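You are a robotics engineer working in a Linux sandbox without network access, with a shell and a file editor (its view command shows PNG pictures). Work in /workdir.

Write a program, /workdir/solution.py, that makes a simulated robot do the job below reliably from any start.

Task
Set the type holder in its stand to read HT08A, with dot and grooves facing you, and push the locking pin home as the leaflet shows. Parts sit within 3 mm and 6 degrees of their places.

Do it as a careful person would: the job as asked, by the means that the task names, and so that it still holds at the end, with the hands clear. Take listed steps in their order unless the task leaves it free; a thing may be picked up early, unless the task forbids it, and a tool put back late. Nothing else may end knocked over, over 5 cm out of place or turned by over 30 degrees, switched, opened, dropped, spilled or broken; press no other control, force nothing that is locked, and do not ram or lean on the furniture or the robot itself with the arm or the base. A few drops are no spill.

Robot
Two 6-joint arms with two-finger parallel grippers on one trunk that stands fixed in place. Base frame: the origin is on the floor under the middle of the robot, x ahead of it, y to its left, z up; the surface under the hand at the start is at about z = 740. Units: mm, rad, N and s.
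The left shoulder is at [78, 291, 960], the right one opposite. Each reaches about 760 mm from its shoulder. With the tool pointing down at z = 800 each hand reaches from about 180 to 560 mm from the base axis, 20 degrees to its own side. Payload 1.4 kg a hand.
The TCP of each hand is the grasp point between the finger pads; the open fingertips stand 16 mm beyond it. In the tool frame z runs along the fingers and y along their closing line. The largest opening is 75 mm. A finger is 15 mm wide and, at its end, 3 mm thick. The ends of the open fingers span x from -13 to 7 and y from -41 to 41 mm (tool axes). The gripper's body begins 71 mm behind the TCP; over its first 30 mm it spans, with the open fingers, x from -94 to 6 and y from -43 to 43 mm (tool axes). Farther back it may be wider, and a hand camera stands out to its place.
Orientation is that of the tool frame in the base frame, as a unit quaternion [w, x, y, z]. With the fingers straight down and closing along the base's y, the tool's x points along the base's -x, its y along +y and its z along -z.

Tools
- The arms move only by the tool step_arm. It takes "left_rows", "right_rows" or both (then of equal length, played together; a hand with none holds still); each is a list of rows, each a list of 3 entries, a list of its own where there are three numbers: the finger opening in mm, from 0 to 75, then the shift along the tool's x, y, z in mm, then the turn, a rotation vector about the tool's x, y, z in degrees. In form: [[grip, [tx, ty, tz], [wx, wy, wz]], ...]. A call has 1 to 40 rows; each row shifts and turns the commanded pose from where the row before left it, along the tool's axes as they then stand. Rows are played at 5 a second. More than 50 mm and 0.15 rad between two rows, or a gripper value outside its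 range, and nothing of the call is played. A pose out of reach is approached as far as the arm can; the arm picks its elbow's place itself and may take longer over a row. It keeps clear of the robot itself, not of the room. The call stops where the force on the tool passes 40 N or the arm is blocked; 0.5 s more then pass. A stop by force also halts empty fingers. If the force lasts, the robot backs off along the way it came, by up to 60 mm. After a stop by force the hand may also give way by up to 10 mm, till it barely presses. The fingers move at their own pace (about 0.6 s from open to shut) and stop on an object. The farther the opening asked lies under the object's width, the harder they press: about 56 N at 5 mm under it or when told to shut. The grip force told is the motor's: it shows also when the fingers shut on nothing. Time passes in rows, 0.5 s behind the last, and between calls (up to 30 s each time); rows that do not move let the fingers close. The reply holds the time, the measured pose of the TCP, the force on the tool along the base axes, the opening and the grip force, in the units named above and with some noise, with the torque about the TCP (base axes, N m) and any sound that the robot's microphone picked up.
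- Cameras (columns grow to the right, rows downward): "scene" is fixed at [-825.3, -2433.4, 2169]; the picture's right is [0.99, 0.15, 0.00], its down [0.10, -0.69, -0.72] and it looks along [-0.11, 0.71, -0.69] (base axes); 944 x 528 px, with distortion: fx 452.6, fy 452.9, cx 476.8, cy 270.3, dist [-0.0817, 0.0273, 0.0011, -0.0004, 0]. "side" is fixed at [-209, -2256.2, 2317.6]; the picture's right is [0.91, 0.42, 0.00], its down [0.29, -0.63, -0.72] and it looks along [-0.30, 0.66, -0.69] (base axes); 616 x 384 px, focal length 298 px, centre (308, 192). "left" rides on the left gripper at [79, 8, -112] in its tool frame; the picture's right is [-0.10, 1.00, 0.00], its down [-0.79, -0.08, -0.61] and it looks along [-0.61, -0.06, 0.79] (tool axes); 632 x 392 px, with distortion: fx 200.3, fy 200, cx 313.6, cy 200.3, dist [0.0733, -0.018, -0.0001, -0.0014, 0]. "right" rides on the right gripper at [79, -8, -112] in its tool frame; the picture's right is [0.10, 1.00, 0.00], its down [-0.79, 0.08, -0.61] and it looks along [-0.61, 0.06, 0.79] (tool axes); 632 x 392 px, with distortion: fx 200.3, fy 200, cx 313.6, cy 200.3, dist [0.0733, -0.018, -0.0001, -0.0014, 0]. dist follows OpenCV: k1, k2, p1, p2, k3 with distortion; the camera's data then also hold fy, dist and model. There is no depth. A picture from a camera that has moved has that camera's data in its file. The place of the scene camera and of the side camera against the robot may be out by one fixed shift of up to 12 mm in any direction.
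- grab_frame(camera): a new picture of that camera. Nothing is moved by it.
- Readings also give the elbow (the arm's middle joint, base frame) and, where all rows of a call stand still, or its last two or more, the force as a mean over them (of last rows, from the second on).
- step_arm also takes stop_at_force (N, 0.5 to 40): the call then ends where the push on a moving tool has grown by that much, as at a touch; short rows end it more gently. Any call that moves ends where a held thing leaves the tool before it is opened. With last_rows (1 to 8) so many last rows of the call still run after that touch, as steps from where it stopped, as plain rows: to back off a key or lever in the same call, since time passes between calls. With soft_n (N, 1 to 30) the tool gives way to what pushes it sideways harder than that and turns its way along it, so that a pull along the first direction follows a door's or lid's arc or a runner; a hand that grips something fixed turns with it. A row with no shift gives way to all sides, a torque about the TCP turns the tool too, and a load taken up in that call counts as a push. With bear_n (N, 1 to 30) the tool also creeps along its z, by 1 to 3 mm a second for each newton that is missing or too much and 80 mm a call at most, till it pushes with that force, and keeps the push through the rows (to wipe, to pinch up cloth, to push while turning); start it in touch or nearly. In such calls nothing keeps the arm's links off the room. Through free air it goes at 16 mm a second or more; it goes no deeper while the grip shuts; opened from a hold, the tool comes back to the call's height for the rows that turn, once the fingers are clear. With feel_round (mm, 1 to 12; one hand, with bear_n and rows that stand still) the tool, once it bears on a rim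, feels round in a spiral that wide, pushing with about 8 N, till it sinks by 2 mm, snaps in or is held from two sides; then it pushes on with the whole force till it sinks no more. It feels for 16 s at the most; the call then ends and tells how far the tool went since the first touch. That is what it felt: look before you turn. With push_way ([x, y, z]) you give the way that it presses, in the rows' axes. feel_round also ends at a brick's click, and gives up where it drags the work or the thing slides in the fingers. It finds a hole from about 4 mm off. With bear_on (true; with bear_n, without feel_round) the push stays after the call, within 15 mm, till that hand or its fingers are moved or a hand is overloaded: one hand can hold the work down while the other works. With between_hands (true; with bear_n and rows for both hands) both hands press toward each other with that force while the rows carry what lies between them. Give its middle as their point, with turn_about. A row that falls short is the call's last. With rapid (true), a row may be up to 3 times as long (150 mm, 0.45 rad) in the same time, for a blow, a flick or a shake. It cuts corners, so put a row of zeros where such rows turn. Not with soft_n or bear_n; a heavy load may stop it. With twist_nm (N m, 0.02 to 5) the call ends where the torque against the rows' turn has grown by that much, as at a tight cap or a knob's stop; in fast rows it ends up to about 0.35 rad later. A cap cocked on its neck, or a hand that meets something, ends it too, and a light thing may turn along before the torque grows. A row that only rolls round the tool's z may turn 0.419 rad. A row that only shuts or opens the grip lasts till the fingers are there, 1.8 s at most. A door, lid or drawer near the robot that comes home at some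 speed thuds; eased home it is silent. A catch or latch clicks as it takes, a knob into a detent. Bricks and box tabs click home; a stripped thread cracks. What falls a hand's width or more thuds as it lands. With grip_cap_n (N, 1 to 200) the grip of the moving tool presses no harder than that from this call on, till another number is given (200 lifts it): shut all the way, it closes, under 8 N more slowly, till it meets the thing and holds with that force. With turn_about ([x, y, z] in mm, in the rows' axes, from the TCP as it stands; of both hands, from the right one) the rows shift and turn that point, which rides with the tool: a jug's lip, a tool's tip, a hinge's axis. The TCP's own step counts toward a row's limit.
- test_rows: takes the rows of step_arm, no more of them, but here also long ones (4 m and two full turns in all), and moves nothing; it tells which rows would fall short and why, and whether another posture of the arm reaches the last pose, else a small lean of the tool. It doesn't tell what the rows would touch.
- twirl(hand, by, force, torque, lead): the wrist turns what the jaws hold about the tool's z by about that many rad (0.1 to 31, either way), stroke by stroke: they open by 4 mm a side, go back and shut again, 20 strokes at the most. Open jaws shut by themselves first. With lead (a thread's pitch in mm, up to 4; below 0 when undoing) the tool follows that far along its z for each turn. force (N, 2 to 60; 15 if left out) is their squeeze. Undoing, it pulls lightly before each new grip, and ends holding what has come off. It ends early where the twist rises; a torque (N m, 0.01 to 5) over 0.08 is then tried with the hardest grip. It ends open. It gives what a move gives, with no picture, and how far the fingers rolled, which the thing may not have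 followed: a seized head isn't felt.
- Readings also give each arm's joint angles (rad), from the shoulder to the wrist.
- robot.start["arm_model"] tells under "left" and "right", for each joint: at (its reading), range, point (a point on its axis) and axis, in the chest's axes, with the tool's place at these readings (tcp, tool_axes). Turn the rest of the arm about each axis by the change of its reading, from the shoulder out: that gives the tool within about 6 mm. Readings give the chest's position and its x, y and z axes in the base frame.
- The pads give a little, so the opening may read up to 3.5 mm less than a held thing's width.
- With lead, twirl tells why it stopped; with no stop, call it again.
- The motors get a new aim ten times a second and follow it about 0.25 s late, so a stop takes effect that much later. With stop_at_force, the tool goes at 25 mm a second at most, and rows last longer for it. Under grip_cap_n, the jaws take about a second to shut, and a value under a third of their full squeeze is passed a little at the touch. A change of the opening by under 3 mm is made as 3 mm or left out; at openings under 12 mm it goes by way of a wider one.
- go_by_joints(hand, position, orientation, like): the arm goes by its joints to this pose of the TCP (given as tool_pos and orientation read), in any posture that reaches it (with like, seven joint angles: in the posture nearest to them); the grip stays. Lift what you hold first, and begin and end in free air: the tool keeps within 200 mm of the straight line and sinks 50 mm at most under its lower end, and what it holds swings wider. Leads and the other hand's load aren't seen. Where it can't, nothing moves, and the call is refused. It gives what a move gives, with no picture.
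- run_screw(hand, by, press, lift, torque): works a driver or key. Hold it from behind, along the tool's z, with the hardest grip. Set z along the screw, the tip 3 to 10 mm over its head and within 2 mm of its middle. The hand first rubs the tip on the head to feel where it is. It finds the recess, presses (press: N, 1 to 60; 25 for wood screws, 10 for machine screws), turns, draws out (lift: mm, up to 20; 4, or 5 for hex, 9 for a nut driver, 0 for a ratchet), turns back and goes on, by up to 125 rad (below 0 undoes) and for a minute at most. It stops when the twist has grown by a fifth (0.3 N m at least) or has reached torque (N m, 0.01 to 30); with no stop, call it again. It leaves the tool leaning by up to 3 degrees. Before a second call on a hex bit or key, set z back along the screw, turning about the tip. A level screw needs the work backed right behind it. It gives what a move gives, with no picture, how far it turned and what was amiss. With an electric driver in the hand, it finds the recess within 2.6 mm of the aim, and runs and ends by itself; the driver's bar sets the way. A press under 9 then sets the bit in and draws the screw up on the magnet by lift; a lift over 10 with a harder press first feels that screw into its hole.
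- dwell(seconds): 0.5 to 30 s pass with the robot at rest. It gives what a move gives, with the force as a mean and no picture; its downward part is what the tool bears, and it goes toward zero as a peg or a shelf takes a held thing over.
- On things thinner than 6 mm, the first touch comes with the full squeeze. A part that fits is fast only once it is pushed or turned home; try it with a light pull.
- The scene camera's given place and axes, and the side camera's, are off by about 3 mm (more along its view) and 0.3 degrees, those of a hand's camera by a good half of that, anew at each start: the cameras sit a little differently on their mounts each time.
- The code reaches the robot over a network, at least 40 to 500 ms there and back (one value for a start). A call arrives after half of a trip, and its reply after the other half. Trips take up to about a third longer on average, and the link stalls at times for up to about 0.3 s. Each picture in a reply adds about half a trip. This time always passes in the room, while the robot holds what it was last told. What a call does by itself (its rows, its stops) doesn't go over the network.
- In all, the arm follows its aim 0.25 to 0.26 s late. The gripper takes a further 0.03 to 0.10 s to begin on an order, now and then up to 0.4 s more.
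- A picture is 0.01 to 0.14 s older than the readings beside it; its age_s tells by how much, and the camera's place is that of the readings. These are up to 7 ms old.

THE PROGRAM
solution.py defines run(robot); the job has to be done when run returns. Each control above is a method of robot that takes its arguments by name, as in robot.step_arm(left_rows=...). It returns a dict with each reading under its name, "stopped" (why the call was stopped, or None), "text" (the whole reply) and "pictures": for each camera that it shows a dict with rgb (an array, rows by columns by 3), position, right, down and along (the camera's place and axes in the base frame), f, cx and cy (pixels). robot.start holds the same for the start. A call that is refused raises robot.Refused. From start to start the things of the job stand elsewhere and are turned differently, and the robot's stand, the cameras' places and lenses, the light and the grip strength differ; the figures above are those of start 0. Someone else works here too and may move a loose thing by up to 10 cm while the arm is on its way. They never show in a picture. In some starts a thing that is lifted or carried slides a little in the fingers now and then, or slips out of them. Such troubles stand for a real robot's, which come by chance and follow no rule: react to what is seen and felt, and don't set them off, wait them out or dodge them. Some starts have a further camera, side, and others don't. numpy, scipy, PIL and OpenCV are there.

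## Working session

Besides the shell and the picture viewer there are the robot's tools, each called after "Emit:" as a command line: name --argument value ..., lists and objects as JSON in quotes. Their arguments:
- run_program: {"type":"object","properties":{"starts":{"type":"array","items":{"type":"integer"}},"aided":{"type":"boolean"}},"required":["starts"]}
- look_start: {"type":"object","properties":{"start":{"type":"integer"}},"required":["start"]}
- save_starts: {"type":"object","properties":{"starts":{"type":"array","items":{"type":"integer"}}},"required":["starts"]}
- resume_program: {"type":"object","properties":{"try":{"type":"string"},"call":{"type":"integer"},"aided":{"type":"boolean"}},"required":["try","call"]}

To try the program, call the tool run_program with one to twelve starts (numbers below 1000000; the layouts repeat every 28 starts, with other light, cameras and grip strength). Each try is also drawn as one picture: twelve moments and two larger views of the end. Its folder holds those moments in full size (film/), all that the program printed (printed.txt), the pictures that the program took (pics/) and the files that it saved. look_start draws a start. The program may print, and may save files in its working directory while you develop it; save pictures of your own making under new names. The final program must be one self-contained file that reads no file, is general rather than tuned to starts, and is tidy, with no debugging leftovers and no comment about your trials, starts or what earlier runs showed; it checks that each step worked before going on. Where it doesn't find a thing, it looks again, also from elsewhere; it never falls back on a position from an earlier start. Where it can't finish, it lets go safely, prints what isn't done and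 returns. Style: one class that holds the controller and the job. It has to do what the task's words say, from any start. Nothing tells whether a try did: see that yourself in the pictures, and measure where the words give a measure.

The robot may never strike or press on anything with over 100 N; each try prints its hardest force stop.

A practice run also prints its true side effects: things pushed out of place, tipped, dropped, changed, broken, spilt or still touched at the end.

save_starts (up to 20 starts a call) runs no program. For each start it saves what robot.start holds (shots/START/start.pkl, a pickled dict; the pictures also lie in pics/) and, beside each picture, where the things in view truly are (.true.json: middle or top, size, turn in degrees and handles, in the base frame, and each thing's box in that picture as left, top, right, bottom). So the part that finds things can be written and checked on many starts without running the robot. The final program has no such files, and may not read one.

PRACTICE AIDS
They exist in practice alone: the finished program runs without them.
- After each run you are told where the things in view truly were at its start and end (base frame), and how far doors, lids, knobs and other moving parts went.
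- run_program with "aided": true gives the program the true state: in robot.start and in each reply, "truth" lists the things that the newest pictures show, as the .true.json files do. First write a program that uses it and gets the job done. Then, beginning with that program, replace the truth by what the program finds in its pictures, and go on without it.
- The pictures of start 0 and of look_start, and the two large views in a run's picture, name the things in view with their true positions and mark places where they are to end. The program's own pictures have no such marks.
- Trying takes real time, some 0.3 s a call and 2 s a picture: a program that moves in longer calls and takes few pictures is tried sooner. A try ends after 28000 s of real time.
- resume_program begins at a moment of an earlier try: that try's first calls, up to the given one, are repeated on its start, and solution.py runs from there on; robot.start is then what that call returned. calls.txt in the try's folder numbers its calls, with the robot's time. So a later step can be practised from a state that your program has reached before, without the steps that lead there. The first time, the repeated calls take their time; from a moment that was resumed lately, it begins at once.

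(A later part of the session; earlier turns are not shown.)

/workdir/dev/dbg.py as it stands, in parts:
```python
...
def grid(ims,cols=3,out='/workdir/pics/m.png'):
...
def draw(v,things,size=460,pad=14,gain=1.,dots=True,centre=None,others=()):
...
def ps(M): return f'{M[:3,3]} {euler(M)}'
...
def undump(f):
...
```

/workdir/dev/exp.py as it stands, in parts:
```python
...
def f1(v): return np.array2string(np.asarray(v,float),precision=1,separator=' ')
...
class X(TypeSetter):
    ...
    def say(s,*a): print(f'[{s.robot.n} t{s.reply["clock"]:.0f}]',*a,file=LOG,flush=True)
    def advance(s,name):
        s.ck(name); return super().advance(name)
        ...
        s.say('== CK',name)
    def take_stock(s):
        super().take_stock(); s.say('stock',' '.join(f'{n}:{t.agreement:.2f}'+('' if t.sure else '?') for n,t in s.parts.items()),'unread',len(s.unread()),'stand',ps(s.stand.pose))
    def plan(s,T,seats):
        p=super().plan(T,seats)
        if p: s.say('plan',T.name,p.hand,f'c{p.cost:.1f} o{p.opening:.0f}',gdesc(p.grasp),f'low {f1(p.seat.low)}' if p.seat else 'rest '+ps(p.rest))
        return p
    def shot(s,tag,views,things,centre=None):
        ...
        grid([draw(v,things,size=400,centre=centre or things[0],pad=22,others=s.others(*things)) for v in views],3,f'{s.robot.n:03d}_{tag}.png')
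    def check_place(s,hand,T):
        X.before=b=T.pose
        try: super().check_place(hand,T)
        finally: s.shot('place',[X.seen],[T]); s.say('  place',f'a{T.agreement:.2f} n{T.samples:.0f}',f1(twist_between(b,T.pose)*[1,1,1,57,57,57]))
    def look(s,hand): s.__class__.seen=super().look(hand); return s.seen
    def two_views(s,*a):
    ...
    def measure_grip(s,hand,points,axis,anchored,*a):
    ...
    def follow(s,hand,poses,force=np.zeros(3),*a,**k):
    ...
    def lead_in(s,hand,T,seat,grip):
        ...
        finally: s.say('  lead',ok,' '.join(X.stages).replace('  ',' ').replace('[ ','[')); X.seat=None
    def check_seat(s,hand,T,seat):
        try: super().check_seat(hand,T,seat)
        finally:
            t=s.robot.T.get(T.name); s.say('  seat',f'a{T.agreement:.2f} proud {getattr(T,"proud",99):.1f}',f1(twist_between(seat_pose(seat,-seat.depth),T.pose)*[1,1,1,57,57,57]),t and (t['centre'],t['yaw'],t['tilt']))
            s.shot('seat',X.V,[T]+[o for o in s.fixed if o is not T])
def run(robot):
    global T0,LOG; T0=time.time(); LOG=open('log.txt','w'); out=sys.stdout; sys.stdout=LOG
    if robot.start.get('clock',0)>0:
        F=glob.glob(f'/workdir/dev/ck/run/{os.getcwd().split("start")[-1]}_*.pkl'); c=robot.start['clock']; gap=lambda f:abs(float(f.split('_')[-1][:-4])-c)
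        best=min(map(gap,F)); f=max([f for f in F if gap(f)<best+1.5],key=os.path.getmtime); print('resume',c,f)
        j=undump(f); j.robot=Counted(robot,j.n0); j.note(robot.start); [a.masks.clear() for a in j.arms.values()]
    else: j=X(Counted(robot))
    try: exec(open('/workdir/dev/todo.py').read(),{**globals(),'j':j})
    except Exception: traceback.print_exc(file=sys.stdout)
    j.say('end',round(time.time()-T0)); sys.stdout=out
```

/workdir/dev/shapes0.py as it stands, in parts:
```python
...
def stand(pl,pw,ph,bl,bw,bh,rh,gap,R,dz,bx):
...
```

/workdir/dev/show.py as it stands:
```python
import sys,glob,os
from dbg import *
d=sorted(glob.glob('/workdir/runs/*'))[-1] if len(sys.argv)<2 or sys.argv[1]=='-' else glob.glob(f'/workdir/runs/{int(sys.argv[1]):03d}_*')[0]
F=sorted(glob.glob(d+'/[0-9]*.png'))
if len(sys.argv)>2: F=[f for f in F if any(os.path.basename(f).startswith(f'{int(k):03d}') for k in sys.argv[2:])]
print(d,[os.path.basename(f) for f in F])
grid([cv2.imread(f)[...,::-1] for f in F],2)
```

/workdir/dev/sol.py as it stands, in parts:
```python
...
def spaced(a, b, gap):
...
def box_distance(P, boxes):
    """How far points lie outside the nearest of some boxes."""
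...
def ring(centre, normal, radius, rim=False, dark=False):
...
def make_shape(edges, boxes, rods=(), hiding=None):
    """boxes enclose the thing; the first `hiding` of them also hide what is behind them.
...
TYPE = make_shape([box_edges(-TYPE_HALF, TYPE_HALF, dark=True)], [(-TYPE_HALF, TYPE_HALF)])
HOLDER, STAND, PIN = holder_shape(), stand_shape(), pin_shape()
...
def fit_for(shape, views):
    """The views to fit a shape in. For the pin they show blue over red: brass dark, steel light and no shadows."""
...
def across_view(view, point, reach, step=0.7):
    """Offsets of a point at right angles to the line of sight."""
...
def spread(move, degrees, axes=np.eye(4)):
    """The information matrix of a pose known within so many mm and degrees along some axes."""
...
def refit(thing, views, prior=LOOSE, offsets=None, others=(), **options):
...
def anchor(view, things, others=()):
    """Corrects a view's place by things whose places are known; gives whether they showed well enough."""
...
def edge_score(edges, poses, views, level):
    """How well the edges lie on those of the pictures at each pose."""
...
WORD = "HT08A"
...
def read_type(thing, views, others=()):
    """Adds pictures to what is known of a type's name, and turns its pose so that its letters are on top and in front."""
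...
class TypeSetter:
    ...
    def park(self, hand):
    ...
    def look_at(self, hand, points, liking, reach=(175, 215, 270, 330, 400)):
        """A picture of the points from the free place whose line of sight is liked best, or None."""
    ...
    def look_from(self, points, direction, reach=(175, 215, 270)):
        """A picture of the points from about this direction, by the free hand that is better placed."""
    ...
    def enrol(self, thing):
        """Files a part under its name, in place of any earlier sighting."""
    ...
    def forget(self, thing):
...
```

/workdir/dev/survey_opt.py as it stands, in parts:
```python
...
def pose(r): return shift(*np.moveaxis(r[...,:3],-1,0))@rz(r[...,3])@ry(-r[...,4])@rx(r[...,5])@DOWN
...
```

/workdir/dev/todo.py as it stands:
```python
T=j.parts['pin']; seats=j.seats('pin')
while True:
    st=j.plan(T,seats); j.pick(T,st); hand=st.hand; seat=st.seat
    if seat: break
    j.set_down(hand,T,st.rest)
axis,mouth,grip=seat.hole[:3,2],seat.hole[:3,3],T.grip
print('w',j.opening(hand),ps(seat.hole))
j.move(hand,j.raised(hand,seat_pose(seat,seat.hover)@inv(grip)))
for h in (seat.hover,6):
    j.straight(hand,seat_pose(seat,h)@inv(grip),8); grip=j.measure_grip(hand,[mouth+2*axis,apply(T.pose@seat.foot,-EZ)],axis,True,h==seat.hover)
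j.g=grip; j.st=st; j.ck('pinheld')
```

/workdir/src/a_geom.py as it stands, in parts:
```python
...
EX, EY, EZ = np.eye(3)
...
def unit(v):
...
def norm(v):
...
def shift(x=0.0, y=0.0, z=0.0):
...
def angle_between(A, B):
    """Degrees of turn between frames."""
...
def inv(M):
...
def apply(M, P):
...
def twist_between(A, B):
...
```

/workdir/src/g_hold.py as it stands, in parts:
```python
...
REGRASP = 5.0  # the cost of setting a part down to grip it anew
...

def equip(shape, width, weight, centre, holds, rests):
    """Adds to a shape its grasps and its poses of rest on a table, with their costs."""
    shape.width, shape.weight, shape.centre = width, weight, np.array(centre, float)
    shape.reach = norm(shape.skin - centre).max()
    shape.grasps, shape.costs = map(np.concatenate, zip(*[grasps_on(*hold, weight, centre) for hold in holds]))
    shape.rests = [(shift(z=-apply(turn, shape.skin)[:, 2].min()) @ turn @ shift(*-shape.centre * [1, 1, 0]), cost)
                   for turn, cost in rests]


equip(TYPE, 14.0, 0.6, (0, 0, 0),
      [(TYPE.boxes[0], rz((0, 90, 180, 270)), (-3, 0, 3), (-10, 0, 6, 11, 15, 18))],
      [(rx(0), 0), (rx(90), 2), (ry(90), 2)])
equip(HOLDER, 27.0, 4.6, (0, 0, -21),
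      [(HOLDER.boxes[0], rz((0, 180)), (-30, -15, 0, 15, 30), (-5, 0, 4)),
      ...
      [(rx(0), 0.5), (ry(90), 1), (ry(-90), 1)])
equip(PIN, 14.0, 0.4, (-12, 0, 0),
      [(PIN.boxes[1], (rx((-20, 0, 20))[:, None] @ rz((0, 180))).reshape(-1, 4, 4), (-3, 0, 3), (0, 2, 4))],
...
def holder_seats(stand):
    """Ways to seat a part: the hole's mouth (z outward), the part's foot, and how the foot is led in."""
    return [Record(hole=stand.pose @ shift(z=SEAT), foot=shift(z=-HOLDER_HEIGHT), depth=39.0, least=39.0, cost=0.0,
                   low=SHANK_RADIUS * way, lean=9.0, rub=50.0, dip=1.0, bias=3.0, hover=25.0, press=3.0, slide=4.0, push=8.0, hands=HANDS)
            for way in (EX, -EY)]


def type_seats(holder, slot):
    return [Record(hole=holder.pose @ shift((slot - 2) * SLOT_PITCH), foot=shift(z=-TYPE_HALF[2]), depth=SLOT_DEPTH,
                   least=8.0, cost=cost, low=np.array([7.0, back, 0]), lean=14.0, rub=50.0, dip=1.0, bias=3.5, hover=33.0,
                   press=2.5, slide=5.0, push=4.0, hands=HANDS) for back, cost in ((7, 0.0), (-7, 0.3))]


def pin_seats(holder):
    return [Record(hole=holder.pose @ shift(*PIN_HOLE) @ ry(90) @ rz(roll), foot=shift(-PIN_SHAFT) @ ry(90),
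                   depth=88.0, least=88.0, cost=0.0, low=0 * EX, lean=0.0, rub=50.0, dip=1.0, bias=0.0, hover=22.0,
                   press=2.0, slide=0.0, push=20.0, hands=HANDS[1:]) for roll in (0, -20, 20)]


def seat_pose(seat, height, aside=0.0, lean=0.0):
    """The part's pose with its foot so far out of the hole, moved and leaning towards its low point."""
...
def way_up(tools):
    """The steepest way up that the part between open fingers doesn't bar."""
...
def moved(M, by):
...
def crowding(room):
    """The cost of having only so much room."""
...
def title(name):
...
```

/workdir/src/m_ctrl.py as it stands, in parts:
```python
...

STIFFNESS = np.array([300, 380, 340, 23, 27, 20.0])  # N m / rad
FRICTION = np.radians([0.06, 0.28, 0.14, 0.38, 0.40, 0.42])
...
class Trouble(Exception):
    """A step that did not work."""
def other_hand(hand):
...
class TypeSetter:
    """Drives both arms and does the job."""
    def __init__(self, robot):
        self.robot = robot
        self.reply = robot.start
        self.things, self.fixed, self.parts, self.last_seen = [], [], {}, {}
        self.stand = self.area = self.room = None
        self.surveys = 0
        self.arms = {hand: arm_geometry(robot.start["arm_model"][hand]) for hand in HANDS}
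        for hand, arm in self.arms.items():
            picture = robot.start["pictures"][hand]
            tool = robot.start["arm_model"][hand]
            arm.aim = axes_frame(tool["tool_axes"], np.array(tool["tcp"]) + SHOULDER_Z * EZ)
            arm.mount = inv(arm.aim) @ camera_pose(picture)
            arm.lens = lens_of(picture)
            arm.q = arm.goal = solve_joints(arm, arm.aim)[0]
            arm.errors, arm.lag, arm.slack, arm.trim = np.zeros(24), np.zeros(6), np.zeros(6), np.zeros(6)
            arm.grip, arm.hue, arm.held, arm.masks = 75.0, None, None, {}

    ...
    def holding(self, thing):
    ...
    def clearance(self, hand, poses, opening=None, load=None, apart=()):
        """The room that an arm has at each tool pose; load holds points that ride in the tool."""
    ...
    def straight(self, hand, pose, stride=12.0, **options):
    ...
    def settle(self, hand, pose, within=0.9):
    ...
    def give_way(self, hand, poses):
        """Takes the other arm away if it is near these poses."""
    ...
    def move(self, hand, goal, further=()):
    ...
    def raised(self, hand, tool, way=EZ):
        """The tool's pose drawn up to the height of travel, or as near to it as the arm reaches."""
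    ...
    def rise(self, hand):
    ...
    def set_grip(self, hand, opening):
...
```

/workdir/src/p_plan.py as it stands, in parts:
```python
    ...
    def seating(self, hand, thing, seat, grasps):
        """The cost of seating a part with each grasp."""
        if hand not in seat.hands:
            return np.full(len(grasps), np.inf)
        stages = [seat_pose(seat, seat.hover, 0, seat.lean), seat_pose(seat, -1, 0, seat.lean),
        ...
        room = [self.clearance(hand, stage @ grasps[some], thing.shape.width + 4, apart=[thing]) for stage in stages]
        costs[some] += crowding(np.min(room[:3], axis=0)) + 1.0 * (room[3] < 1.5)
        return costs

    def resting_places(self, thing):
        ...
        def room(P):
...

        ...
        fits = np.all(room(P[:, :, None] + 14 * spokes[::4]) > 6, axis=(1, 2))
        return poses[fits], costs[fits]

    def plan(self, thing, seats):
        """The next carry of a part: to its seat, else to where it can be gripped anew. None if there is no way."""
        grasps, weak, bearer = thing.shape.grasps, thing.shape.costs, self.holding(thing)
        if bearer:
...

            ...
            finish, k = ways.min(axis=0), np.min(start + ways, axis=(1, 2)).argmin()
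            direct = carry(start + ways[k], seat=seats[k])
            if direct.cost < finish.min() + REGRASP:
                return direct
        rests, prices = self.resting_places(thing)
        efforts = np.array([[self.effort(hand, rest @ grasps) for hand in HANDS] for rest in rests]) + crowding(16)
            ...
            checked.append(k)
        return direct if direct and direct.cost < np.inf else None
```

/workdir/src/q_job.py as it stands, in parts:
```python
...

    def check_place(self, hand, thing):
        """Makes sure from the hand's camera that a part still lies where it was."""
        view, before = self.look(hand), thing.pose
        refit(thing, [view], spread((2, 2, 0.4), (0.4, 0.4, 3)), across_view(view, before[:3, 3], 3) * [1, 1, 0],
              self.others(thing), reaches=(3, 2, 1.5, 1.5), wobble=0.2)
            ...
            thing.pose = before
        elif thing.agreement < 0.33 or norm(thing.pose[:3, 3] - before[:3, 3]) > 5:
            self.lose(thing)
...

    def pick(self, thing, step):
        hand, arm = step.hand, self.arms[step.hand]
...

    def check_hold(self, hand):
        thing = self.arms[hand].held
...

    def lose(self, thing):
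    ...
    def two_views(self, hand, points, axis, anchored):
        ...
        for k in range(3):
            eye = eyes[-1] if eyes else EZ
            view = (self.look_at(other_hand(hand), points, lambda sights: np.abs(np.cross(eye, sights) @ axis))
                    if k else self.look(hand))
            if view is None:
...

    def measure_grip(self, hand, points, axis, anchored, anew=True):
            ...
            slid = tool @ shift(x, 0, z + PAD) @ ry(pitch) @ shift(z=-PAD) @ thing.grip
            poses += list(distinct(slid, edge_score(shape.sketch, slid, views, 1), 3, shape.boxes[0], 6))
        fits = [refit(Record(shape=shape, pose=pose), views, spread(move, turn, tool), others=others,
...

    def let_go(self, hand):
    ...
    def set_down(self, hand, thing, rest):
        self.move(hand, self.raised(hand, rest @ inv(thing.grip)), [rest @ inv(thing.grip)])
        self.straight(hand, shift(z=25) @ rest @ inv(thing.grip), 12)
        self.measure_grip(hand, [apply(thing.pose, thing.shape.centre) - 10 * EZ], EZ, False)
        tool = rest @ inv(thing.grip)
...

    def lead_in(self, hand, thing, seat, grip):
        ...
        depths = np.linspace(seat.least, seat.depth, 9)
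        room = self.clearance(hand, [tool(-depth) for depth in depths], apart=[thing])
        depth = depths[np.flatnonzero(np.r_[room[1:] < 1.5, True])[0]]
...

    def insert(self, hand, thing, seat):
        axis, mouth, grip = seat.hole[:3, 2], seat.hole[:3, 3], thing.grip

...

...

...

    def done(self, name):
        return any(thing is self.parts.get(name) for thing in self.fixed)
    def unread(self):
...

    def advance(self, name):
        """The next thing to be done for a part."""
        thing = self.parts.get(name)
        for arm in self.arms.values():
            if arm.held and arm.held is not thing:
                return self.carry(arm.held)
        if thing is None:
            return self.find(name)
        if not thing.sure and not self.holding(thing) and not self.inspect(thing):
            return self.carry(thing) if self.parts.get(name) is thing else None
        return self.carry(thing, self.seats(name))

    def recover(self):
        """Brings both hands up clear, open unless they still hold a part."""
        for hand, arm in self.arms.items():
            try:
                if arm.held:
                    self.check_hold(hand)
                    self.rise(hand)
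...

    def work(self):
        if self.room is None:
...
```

```bash
cd /workdir; python3 - <<'E'
p='src/q_job.py'; s=open(p).read()

# pick -> grasp + lift
a=s.index("    def pick("); b=s.index("    def check_hold(")
s=s[:a]+'''    def grasp(self, thing, step):
        hand, arm = step.hand, self.arms[step.hand]
        tool = thing.pose @ step.grasp
        self.move(hand, self.raised(hand, tool, way_up(tool)), [tool])
        self.check_place(hand, thing, 7)
        arm.grip = step.opening
        self.straight(hand, moved(thing.pose @ step.grasp, 28 * way_up(tool)), 14)
        self.check_place(hand, thing, 3)
        tool = thing.pose @ step.grasp
        self.straight(hand, moved(tool, 3 * way_up(tool)), 6)
        self.settle(hand, moved(tool, 3 * way_up(tool)))
        self.straight(hand, moved(tool, -thing.shape.sink * way_up(tool)), 2)
        self.set_grip(hand, 0)
        arm.held, thing.grip = thing, inv(step.grasp)
        self.check_hold(hand)

'''+s[b:]
s=s.replace('''    def check_place(self, hand, thing):
        """Makes sure from the hand's camera that a part still lies where it was."""''','''    def check_place(self, hand, thing, reach):
        """Makes sure from the hand's camera that a part still lies about where it was."""''')
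s=s.replace("across_view(view, before[:3, 3], 3) * [1, 1, 0]","across_view(view, before[:3, 3], reach) * [1, 1, 0]")
s=s.replace("norm(thing.pose[:3, 3] - before[:3, 3]) > 5:","norm(thing.pose[:3, 3] - before[:3, 3]) > reach + 2:")
s=s.replace('''            eye = eyes[-1] if eyes else EZ
            view = (self.look_at(other_hand(hand), points, lambda sights: np.abs(np.cross(eye, sights) @ axis))
                    if k else self.look(hand))''','''            across = unit(np.cross(axis, eyes[-1] if eyes else EZ))
            view = self.look_at(other_hand(hand), points, lambda sights: np.abs(sights @ across)) if k else self.look(hand)''')
s=s.replace("edge_score(shape.sketch, slid, views, 1)","edge_score(shape.sketch, slid, fit_for(shape, views), 1)")
s=s.replace('''        self.move(hand, self.raised(hand, rest @ inv(thing.grip)), [rest @ inv(thing.grip)])
''','''        self.move(hand, self.raised(hand, rest @ inv(thing.grip)), [rest @ inv(thing.grip)])
        self.check_hold(hand)
''')
s=s.replace("room = self.clearance(hand, [tool(-depth) for depth in depths], apart=[thing])","room = self.clearance(hand, [seat_pose(seat, -depth) @ inv(thing.grip) for depth in depths])")

a=s.index("    def insert("); b=s.index("    def done(")
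s=s[:a]+'''    def find_bore(self, hand, seat, grip):
        """Pokes round the bore's mouth with the pin's tip; gives whether it went in."""
        for down, aside in PROBES:
            outside, inside = (seat.hole @ shift(down, aside, height) @ inv(grip @ seat.foot) for height in (5, -19))
            self.straight(hand, outside, 6)
            self.settle(hand, outside)
            self.straight(hand, inside, 3, hold=3)
            if (inv(seat.hole) @ self.tool(hand) @ grip @ seat.foot)[2, 3] < -11:
                return True
            self.straight(hand, outside, 6)
        return False

    def drive(self, hand, seat, grip):
        """Pushes the pin along the bore, harder where it sticks and firmly at the end."""
        start, way = self.tool(hand), -seat.hole[:3, 2]
        length = seat.depth + 2 + (inv(seat.hole) @ start @ grip @ seat.foot)[2, 3]
        stops, push = [0.0], 0
        while push < seat.push:
            gone = (self.tool(hand)[:3, 3] - start[:3, 3]) @ way
            if gone < stops[-1] - 4 or stops[-1] >= length:
                stops, push = stops[-1:], push + 4
            else:
                stops, push = spaced(stops[-1], min(max(gone, stops[-1]) + 16, length), 4)[1:], 0
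            self.follow(hand, moved(start, np.outer(stops, way)), push * way, grip[:3, 3])

    def insert(self, hand, thing, seat):
        axis, mouth, grip = seat.hole[:3, 2], seat.hole[:3, 3], thing.grip

        def tool(height, aside=0.0, lean=seat.lean):
            return seat_pose(seat, height, aside, lean) @ inv(grip)

        self.move(hand, self.raised(hand, tool(seat.hover, 2)), [tool(0), tool(-seat.least, 0, 0)])
        for height, aside in ((seat.hover, 2), (6, -seat.bias / 2)):
            self.check_hold(hand)
            self.straight(hand, tool(height, aside), 8)
            grip = self.measure_grip(hand, [mouth + 2 * axis, apply(thing.pose @ seat.foot, -EZ)], axis, True,
                                     height == seat.hover)
            if not self.seating(hand, thing, seat, inv(thing.grip)[None])[0] < np.inf:
                return self.rise(hand)
        self.give_way(hand, [tool(0), tool(-seat.least - 30, 0, 0), shift(z=50) @ tool(-seat.least, 0, 0)])
        entered = False
        try:
            entered = self.find_bore(hand, seat, grip) if thing.shape is PIN else self.lead_in(hand, thing, seat, grip)
        finally:
            if not entered:
                self.straight(hand, tool(seat.hover), 6)
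        if not entered:
            self.misses.append((thing.name, seat.index))
            raise Trouble(f"the {title(thing.name)} didn't go in")
        self.finish(hand, thing, seat, grip)

    def finish(self, hand, thing, seat, grip):
        """Takes a part that has entered its seat home, lets go of it and checks it."""
        try:
            if thing.shape is PIN:
                self.drive(hand, seat, grip)
        finally:
            self.follow(hand, [self.tool(hand)], -thing.shape.weight * EZ)
            self.let_go(hand)
        self.check_seat(thing, seat, [self.look(hand)])

    def check_seat(self, thing, seat, views):
        """Measures from the front how far a part stands out of its seat. If it is home, it counts as fixed."""
        axis, home, others = seat.hole[:3, 2], seat_pose(seat, -seat.depth), self.others(thing)
        thing.pose = home
        for side in (0, -0.6, 0.6):
            front = self.look_from([seat.hole[:3, 3] + 8 * axis], unit(self.stand.pose[:3, :3] @ [side, -1, 0.7]))
            views = views + [front] * bool(front)
            seen = [view for view in views if anchor(view, self.fixed, self.others(*self.fixed))]
            thing.pose = home
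            refit(thing, seen, spread((0.7, 0.7, 4), 1.2, seat.hole), np.outer(np.arange(-1, seat.depth + 3, 0.7), axis),
                  others, reaches=(2, 2, 1.5, 1.5), wobble=0.3)
            if thing.agreement > 0.36:
                break
        else:
            self.lose(thing)
            raise Trouble(f"the {title(thing.name)} isn't seen in its place")
        if thing.shape is TYPE:
            read = Record(shape=TYPE, pose=thing.pose, agreement=thing.agreement)
            read_type(read, seen, others)
            if read.sure and (read.name != thing.name or angle_between(read.pose, home) > 45):
                self.forget(thing)
                self.things.append(read)
                self.enrol(read)
                raise Trouble(f"the slot for {thing.name} reads wrong")
        if (thing.pose[:3, 3] - home[:3, 3]) @ axis > 1.8:
            raise Trouble(f"the {title(thing.name)} isn't home")
        self.fixed.append(thing)

    # ------------------------------------------------------------ the job

    def seats(self, name):
        seats = holder_seats(self.stand.pose)
        if name != "holder":
            holder = self.parts["holder"].pose if self.done("holder") else seat_pose(seats[0], -seats[0].depth)
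            seats = pin_seats(holder) if name == "pin" else type_seats(holder, WORD.index(name))
        for index, seat in enumerate(seats):
            seat.index, seat.cost = index, seat.cost + self.misses.count((name, index))
        return seats

    def carry(self, thing, seats=(), only=None):
        """One carry of a part: to its seat or to an open place, as the plan has it."""
        step = self.plan(thing, seats, only)
        if step is None:
            raise Trouble(f"no way to grip the {title(thing.name)}")
        if not self.holding(thing):
            self.grasp(thing, step)
            if only == "seat":
                return self.finish(step.hand, thing, step.seat, thing.grip)
            self.rise(step.hand)
            self.check_hold(step.hand)
        if step.seat:
            self.insert(step.hand, thing, step.seat)
        else:
            self.set_down(step.hand, thing, step.rest)

    def put_aside(self, thing):
        self.carry(thing, self.seats(thing.name) if thing.sure and thing.name in ORDER else (), "rest")

    def loose_near(self, shape, pose, gap, apart):
        """The loose parts within a gap of a shape at a pose, nearest first."""
        things = [thing for thing in self.others(apart, *self.fixed) if thing.shape in (TYPE, HOLDER, PIN)]
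        gaps = [box_distance(apply(inv(pose) @ thing.pose, thing.shape.skin), shape.boxes).min() for thing in things]
        return [things[i] for i in np.argsort(gaps) if gaps[i] < gap]

'''+s[b:]

a=s.index("    def advance("); b=s.index("    def recover(")
s=s[:a]+'''    def advance(self, name):
        """The next thing to be done for a part."""
        thing, seats = self.parts.get(name), self.seats(name)
        for arm in self.arms.values():
            if arm.held:
                return self.carry(thing, seats) if arm.held is thing else self.put_aside(arm.held)
        if thing is None:
            return self.find(name)
        if not thing.sure and not self.inspect(thing):
            return self.carry(thing) if self.parts.get(name) is thing else None
        home = seat_pose(seats[0], -seats[0].depth)
        blockers = self.loose_near(thing.shape, home, 38 if name == "holder" else 8, thing)
        if blockers:
            return self.put_aside(blockers[0])
        foot = (inv(seats[0].hole) @ thing.pose @ seats[0].foot)[:3, 3]
        self.carry(thing, seats, "seat" if name == "pin" and norm(foot[:2]) < 6 and foot[2] < 0 else None)

'''+s[b:]
a=s.index("    def work(")
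s=s[:a]+'''    def attempt(self, action, *arguments):
        """Does an action; after a mishap it tells of it and gets the hands clear."""
        try:
            return action(*arguments)
        except (Trouble, self.robot.Refused, ValueError, IndexError) as mishap:
            print(mishap)
            if action != self.recover:
                self.attempt(self.recover)

    def work(self):
        self.attempt(self.take_stock)
        for name in ORDER if self.room else ():
            for _ in range(16):
                if not self.done(name):
                    self.attempt(self.advance, name)
            if not self.done(name):
                break
        for hand, arm in self.arms.items():
            for _ in range(2):
                if arm.held:
                    self.attempt(self.put_aside, arm.held)
            self.attempt(self.park, hand)
        missing = [title(name) for name in ORDER if not self.done(name)]
        print("Not in place: " + ", ".join(missing) if missing else f"The holder reads {WORD} and is locked.")


def run(robot):
    TypeSetter(robot).work()
'''
open(p,'w').write(s)

p='src/m_ctrl.py'; s=open(p).read()
s=s.replace("self.things, self.fixed, self.parts, self.last_seen = [], [], {}, {}","self.things, self.fixed, self.misses, self.parts, self.last_seen = [], [], [], {}, {}")
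s=s.replace("STIFFNESS =",'ORDER = ("holder", *WORD, "pin")\nPROBES = [(0, 0), (-3.5, 0), (3.5, 0), (-2, 3), (2, -3), (2, 3), (-2, -3), (-7, 0), (7, 0)]  # mm down and aside\nSTIFFNESS =')
open(p,'w').write(s)

p='src/g_hold.py'; s=open(p).read()
s=s.replace("def equip(shape, width, weight, centre, holds, rests):","def equip(shape, width, weight, centre, sink, holds, rests):")
s=s.replace('''    """Adds to a shape its grasps and its poses of rest on a table, with their costs."""
    shape.width, shape.weight, shape.centre = width, weight, np.array(centre, float)''','''    """Adds to a shape its grasps and its poses of rest on a table, with their costs.

    sink is how far the fingers go beyond a grasp to be sure of its depth."""
    shape.width, shape.weight, shape.centre, shape.sink = width, weight, np.array(centre, float), sink''')
s=s.replace("0.6, (0, 0, 0),","0.6, (0, 0, 0), 1.0,").replace("4.6, (0, 0, -21),","4.6, (0, 0, -21), 1.0,").replace("0.4, (-12, 0, 0),","0.4, (-12, 0, 0), 3.5,")
s=s.replace("hole=stand.pose @","hole=stand @").replace("hole=holder.pose @","hole=holder @").replace("push=20.0, hands","push=16.0, hands")
open(p,'w').write(s)

p='src/p_plan.py'; s=open(p).read()
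s=s.replace('''    def plan(self, thing, seats):
        """The next carry of a part: to its seat, else to where it can be gripped anew. None if there is no way."""''','''    def plan(self, thing, seats, only=None):
        """The next carry of a part: to its "seat", else to a "rest" where it can be gripped anew. None if there is no way."""''')
s=s.replace('''            direct = carry(start + ways[k], seat=seats[k])
            if direct.cost < finish.min() + REGRASP:
                return direct
''','''            if only != "rest" and np.isfinite(start + ways[k]).any():
                direct = carry(start + ways[k], seat=seats[k])
            if only == "seat" or direct and direct.cost < finish.min() + REGRASP:
                return direct
''')
s=s.replace("return direct if direct and direct.cost < np.inf else None","return direct")
s=s.replace("costs[some] += crowding(np.min(room[:3], axis=0)) + 1.0 * (room[3] < 1.5)","costs[some] += crowding(np.min(room[:3], axis=0) + bool(self.holding(thing))) + 1.0 * (room[3] < 1.5)")
open(p,'w').write(s)

p='dev/exp.py'; s=open(p).read()
s=s.replace("def plan(s,T,seats):\n        p=super().plan(T,seats)","def plan(s,T,seats,only=None):\n        p=super().plan(T,seats,only)")
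s=s.replace("        return p\n    def shot","        else: s.say('plan NONE',T.name,ps(T.pose))\n        return p\n    def shot")
s=s.replace("def check_place(s,hand,T):","def check_place(s,hand,T,reach):").replace("super().check_place(hand,T)","super().check_place(hand,T,reach)")
a=s.index("    def check_seat("); b=s.index("def run(robot)")
s=s[:a]+'''    def find_bore(s,hand,seat,grip):
        n=s.robot.n; ok=super().find_bore(hand,seat,grip); s.say('  bore',ok,'calls',s.robot.n-n,f1((inv(seat.hole)@s.tool(hand)@grip@seat.foot)[:3,3])); return ok
    def drive(s,hand,seat,grip):
        n=s.robot.n; super().drive(hand,seat,grip); s.say('  drive calls',s.robot.n-n,f1((inv(seat.hole)@s.tool(hand)@grip@seat.foot)[:3,3]))
    def check_seat(s,T,seat,views):
        X.all=list(views)
        try: super().check_seat(T,seat,views)
        finally:
            t=s.robot.T.get(T.name); s.say('  seat',f'a{T.agreement:.2f}',[round(float(v.agreement),2) for v in X.all],f1(twist_between(seat_pose(seat,-seat.depth),T.pose)*[1,1,1,57,57,57]),t and (t['centre'],t['yaw'],t['tilt']) or '')
            s.shot('seat',X.all,[T]+[o for o in s.fixed if o is not T])
    def find(s,name):
        super().find(name); s.say('  find',name,name in s.parts and ps(s.parts[name].pose),'unread',len(s.unread()))
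    def inspect(s,T):
        r=super().inspect(T); s.say('  inspect',T.name,r,f'a{T.agreement:.2f} e{getattr(T,"evidence",0):.0f}',ps(T.pose)); return r
    def attempt(s,action,*a):
        def logged(*a):
            try: return action(*a)
            except Trouble as e: s.say('!!',e); raise
            except Exception: s.say('!!!! EXC'); traceback.print_exc(file=LOG); raise
        if action==s.recover:
            try: logged()
            except Exception: pass
        else: super().attempt(logged,*a)
'''+s[b:]
s=s.replace("def look(s,hand): s.__class__.seen=super().look(hand); return s.seen","all=[]\n    def look(s,hand): s.__class__.seen=super().look(hand); X.all=X.all[-3:]+[s.seen]; return s.seen")
s=s.replace("    def take_stock(s):\n","    def take_stock(s):\n        if s.room: return\n")
s=s.replace("sys.stdout=LOG\n","sys.stdout=open('prints.txt','w') if 'work' in open('/workdir/dev/todo.py').read() else LOG\n")
s=s.replace("except Exception: traceback.print_exc(file=sys.stdout)","except Exception: traceback.print_exc(file=LOG)")
s=s.replace("j=undump(f); j.robot","j=undump(f); j.__dict__.setdefault('misses',[]); j.robot")
open(p,'w').write(s)
E
grep -n "def unit" -A4 src/a_geom.py; python3 dev/build.py; echo "j.work()" > dev/todo.py; cd dev; python3 -c "import exp"
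```

```text
19:def unit(v):
20-    v = np.asarray(v, float)
21-    return v / (np.linalg.norm(v, axis=-1, keepdims=True) + 1e-12)
22-
23-
```

Emit:
resume_program --try "034_start11" --call 315

```text
start 11: the program ran to its end; ended at 700 s after 69 calls; force stops 0; side effects: none; picture: runs/045_start11/film.png
truly, at the start (base frame, mm): type holder middle [246.0, 131.0, 773.0], turned -101.0 degrees; figure eight type middle [392.0, 35.0, 761.0], turned 123.0 degrees; letter a type middle [576.0, 87.0, 761.0], turned 143.0 degrees; letter h type middle [309.0, 288.0, 761.0], turned 126.0 degrees; figure zero type middle [441.0, 230.0, 761.0], turned -141.0 degrees; letter t type middle [549.0, 4.0, 761.0], turned -138.0 degrees; locking pin middle [281.0, -115.0, 745.0], turned -4.0 degrees; pin rest middle [350.0, -45.0, 752.0], turned -90.0 degrees; letter v type middle [317.0, 219.0, 767.0], turned -90.0 degrees; letter x type middle [317.0, 127.0, 767.0], turned -90.0 degrees; letter m type middle [363.0, 173.0, 767.0], turned -90.0 degrees; medium collet middle [315.0, -215.0, 760.0], turned -90.0 degrees; type block middle [340.0, 150.0, 748.0], turned -90.0 degrees; chuck body middle [405.0, -218.0, 779.0], turned -90.0 degrees; small collet middle [315.0, -280.0, 760.0], turned -90.0 degrees; chuck body middle [475.0, -218.0, 779.0], turned -90.0 degrees
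truly, at the end (base frame, mm): type holder middle [470.0, 100.0, 784.0], turned -90.0 degrees; figure eight type middle [469.0, 84.0, 818.0], turned -91.0 degrees; letter a type middle [469.0, 67.0, 818.0], turned -90.0 degrees; letter h type middle [470.0, 134.0, 818.0], turned -89.0 degrees; figure zero type middle [469.0, 101.0, 818.0], turned -90.0 degrees; letter t type middle [470.0, 118.0, 818.0], turned -90.0 degrees; locking pin middle [462.0, 89.0, 805.0], turned -90.0 degrees; large collet middle [315.0, -345.0, 760.0], turned -90.0 degrees; knurled nut middle [320.0, -425.0, 752.0], turned -90.0 degrees; small collet middle [315.0, -280.0, 760.0], turned -90.0 degrees; letter v type middle [317.0, 219.0, 767.0], turned -90.0 degrees; medium collet middle [315.0, -215.0, 760.0], turned -90.0 degrees; chuck body middle [405.0, -218.0, 779.0], turned -90.0 degrees; letter m type middle [363.0, 173.0, 767.0], turned -90.0 degrees; letter x type middle [317.0, 127.0, 767.0], turned -90.0 degrees; chuck body middle [475.0, -218.0, 779.0], turned -90.0 degrees
```

```bash
cd /workdir; ./L | tail -29; python3 dev/show.py
```

```text
runs/045_start11
[315 t579] == CK pin
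[315 t579] plan pin right c19.7 o30 [6. 0. 4.] x[-1.   0.   0.2] z[-0.2  0.  -1. ] rest [451.53 -51.53 747.66] [  0.   -2.9 135. ]
[319 t590]   place a0.67 n130 [-0.1  0.4 -0.1 -0.  -0.1  0.3]
[321 t592]   place a0.53 n130 [ 0.6  1.  -0.2 -0.  -0.1  0.1]
[332 t612]   ONE VIEW
[332 t612]   grip w12.2 a0.46 anch [0.0] slip [-2.5  0.1  3.  -0.  -3.5  0.2] corr [-0.5  0.7  0.5  0.   0.1 -0.1]
[338 t622] == CK pin
[338 t622] plan pin right c8.2 o30 [12. -0.  2.] x[ 0.9 -0.  -0.5] z[-0.5  0.  -0.9] low [0. 0. 0.]
[340 t630]   place a0.68 n128 [ 2.5 -4.3  0.   0.1  0.1 -0.1]
[342 t632]   place a0.66 n126 [ 0.6  0.4 -0.2  0.1  0.1 -0.3]
[356 t656]   grip w12.2 a0.31 anch [0.67, 0.53] slip [-1.4 -0.   0.6  0.1  1.   0.1] corr [-0.7  1.2 -3.2  0.6  0.1  0.1]
[359 t658]   grip w12.2 a0.35 anch [0.59, 0.53] slip [-0.1  0.1  0.6 -0.2 -0.4 -0.4] corr [ 0.8 -0.8 -2.5  0.5  0.1  0.3]
[367 t671]   bore True calls 7 [  0.3  -0.6 -18.1]
[376 t684]   drive calls 9 [ -2.4  -2.1 -95.7]
[383 t695]   seat a0.76 [0.52, 0.58] [ 0.3  2.2 -1.3  0.8  0.   0.8] 
[384 t700] end 45
/workdir/runs/045_start11 ['319_place.png', '321_place.png', '332_grip.png', '340_place.png', '342_place.png', '356_grip.png', '359_grip.png', '383_seat.png']
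```

```bash
cd /workdir; python3 dev/show.py - 356 359 383 332
```

```text
/workdir/runs/045_start11 ['332_grip.png', '356_grip.png', '359_grip.png', '383_seat.png']
```

View /workdir/pics/m.png

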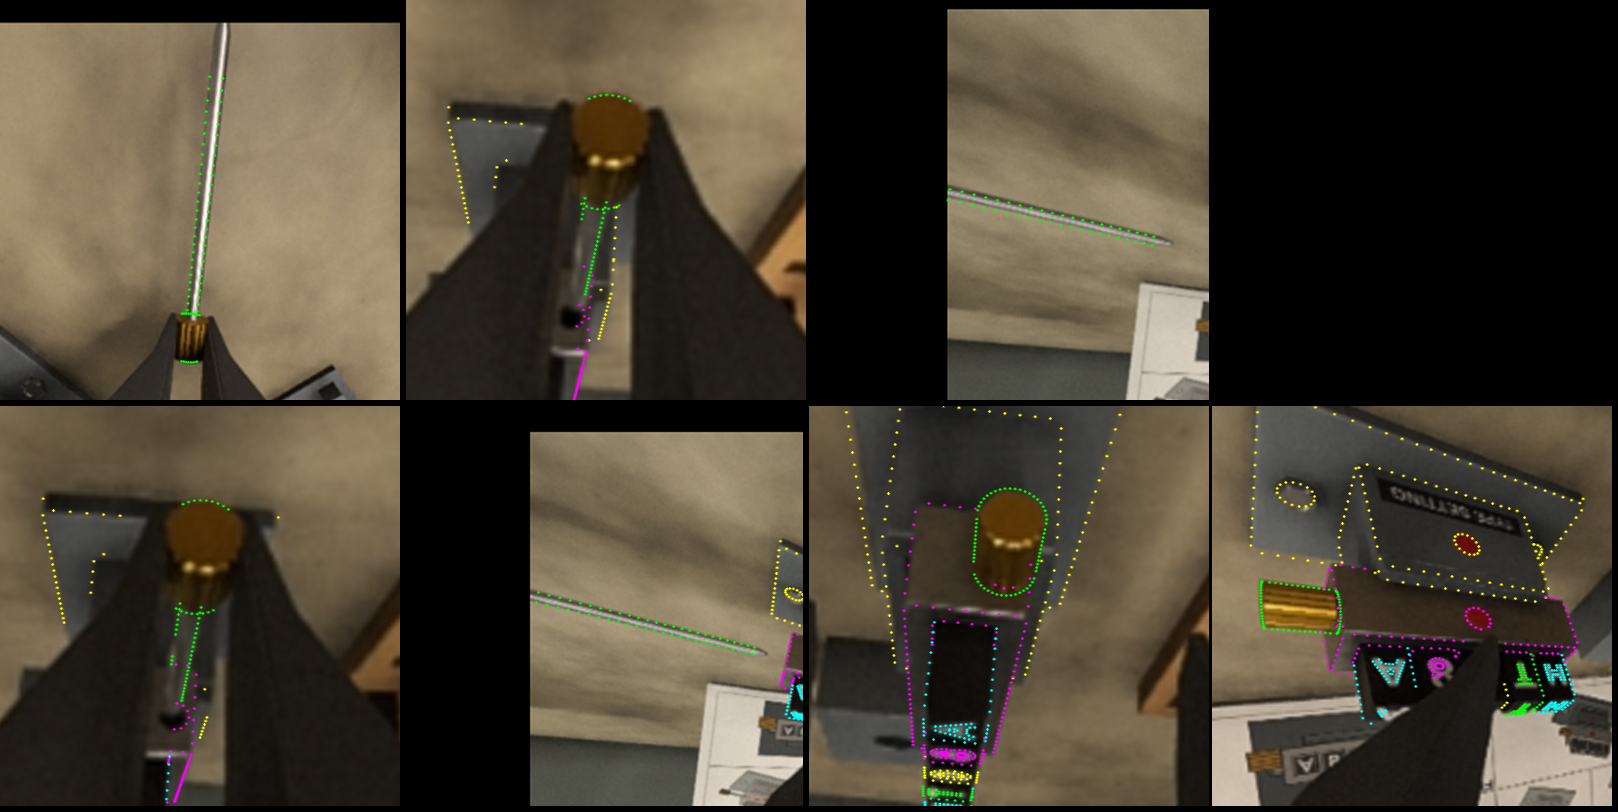

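```bash
cd /workdir; cat > dev/todo.py <<'E'
j.advance('pin')
T=j.parts['pin']; seat=j.seats('pin')[0]; axis=seat.hole[:3,2]
j.park('right')
def side():
  return [j.look_from([seat.hole[:3,3]+3*axis],unit(d),(130,150,175)) for d in ([-1,0,0.3],[-0.1,0,1])]
H=thing(make_shape([ring(0*EX,EX,7)],[((-9,-9,-9),(9,9,9))]),T.pose)
V=side()
st=j.plan(T,j.seats('pin'),'seat'); j.grasp(T,st); hand=st.hand; s0=j.tool(hand); j.give_way(hand,[s0])
for d in (2,4,6,8,10,12,14,18,22,26):
    j.follow(hand,[moved(s0,d*axis)]); print(d,f1(j.tool(hand)[:3,3]-s0[:3,3]),f1(j.reply[hand+'_ft_force']))
for d in (22,18,14,12,10,8,6,4,2,0,-2,-4,-8,-12,-20,-30):
    j.follow(hand,[moved(s0,d*axis)]); print(d,f1(j.tool(hand)[:3,3]-s0[:3,3]),f1(j.reply[hand+'_ft_force']),[l for l in j.reply['text'].split('\n') if 'ound' in l or 'lick' in l])
j.follow(hand,[j.tool(hand)]); j.let_go(hand); j.park('right')
V+=side()
grid([draw(v,[T],size=400,centre=H,dots=0) for v in V],2,'999_side.png')
E
```

```text
(no output)
```

Emit:
resume_program --try "045_start11" --call 338

```text
start 11: the program ran to its end; ended at 773 s after 85 calls; force stops 0; side effects: none; picture: runs/046_start11/film.png
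truly, at the start (base frame, mm): type holder middle [246.0, 131.0, 773.0], turned -101.0 degrees; figure eight type middle [392.0, 35.0, 761.0], turned 123.0 degrees; letter a type middle [576.0, 87.0, 761.0], turned 143.0 degrees; letter h type middle [309.0, 288.0, 761.0], turned 126.0 degrees; figure zero type middle [441.0, 230.0, 761.0], turned -141.0 degrees; letter t type middle [549.0, 4.0, 761.0], turned -138.0 degrees; locking pin middle [281.0, -115.0, 745.0], turned -4.0 degrees; pin rest middle [350.0, -45.0, 752.0], turned -90.0 degrees; letter v type middle [317.0, 219.0, 767.0], turned -90.0 degrees; letter x type middle [317.0, 127.0, 767.0], turned -90.0 degrees; letter m type middle [363.0, 173.0, 767.0], turned -90.0 degrees; medium collet middle [315.0, -215.0, 760.0], turned -90.0 degrees; type block middle [340.0, 150.0, 748.0], turned -90.0 degrees; chuck body middle [405.0, -218.0, 779.0], turned -90.0 degrees; small collet middle [315.0, -280.0, 760.0], turned -90.0 degrees; chuck body middle [475.0, -218.0, 779.0], turned -90.0 degrees
truly, at the end (base frame, mm): type holder middle [470.0, 101.0, 784.0], turned -91.0 degrees; figure eight type middle [469.0, 84.0, 818.0], turned -91.0 degrees; letter a type middle [469.0, 67.0, 818.0], turned -91.0 degrees; figure zero type middle [470.0, 101.0, 818.0], turned -91.0 degrees; locking pin middle [463.0, 90.0, 805.0], turned -91.0 degrees; pin rest middle [350.0, -45.0, 752.0], turned -90.0 degrees; letter x type middle [317.0, 127.0, 767.0], turned -90.0 degrees; type block middle [340.0, 150.0, 748.0], turned -90.0 degrees; letter m type middle [363.0, 173.0, 767.0], turned -90.0 degrees; large collet middle [315.0, -345.0, 760.0], turned -90.0 degrees; knurled nut middle [320.0, -425.0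, 752.0], turned -90.0 degrees; small collet middle [315.0, -280.0, 760.0], turned -90.0 degrees; chuck body middle [405.0, -218.0, 779.0], turned -90.0 degrees; chuck body middle [475.0, -218.0, 779.0], turned -90.0 degrees; letter v type middle [317.0, 219.0, 767.0], turned -90.0 degrees; chuck block middle [475.0, -218.0, 755.0], turned -90.0 degrees
```

```bash
cd /workdir; ./L | tail -36; python3 dev/show.py - 999
```

```text
[342 t632]   place a0.69 n126 [ 0.9  0.2 -0.3  0.1  0.1 -0. ]
[351 t652]   grip w12.2 a0.32 anch [0.68, 0.53] slip [-1.  -0.3  0.2  0.1  0.9  0.1] corr [-0.4  0.2 -2.   0.5  0.   0. ]
[354 t654]   grip w12.2 a0.30 anch [0.61, 0.52] slip [ 0.4 -0.2 -0.4 -0.1  0.4 -0.2] corr [ 0.7 -0.9 -2.3  0.6  0.1  0.2]
[358 t662]   bore True calls 2 [  1.    1.6 -19. ]
[367 t675]   drive calls 9 [ -0.7  -0.9 -95.1]
[374 t686]   seat a0.78 [0.52, 0.57] [ 0.8  2.4 -1.   1.1  0.   0.8] 
[379 t701] plan pin right c9.8 o30 [12.   -0.68  1.88] x[ 0.9  0.2 -0.5] z[-0.5  0.3 -0.8] low [0. 0. 0.]
[382 t714]   place a0.71 n76 [-1.5 -0.6 -0.  -0.1  0.  -1.1]
[384 t716]   place a0.72 n76 [ 0.9 -0.7 -0.2 -0.1  0.  -0.2]
2 [ 0.4 -1.  -0.8] [ 0.8  1.5 -1. ]
4 [-0.3 -3.4  0.6] [ 4.3  3.6 -2.7]
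6 [ 0.1 -5.1  0.6] [ 1.   0.9 -1.3]
8 [ 0.6 -7.   0.2] [ 3.4  3.  -2.3]
10 [  0.2 -10.3   0.5] [ 3.1  3.8 -2.8]
12 [ -0.3 -11.9   0.1] [ 3.7  3.  -1.6]
14 [ -0.2 -14.    0.2] [ 2.4  2.3 -1.4]
18 [ -0.5 -18.1   0.2] [ 3.6  4.6 -2.3]
22 [ -0.1 -21.1  -0.4] [ 3.2  3.2 -2.1]
26 [ -0.9 -26.5  -0. ] [ 3.   2.6 -1. ]
22 [ -0.8 -22.6   0.7] [-5.  -3.2  0.3] []
18 [ -0.4 -18.5   0.3] [-4.4 -3.4 -0.4] []
14 [ -0.3 -13.5   0.4] [-4.2 -2.7  1.2] []
12 [ -0.5 -12.    0.2] [-3.9 -3.4  1. ] []
10 [ -0.3 -10.5   0.2] [-4.  -2.8  1.1] []
8 [-0.6 -7.2  0.1] [-3.9 -2.9  1. ] []
6 [-0.4 -5.8  0.2] [-3.3 -3.1  0.9] []
4 [-0.3 -3.8 -0. ] [-3.3 -2.9  0.4] []
2 [-0.1 -2.1  0.4] [-4.4 -2.6  0. ] []
0 [-0.  -0.3  0.5] [-3.9 -3.6  0.3] []
-2 [-0.3  0.9  0.3] [-5.2 -4.8  1.9] []
-4 [-0.5  1.1  0.2] [-4.5 -5.7  2.5] []
-8 [-0.9  1.8 -0.2] [-5.3 -8.4  5.8] []
-12 [-1.3  2.6 -0.6] [-6.  -9.8  7.7] []
-20 [-1.5  3.5 -0.7] [ -7.7 -13.1  12. ] []
-30 [-1.5  4.8 -1.1] [ -9.1 -16.3  16.1] []
[423 t772] end 61
/workdir/runs/046_start11 ['999_side.png']
```

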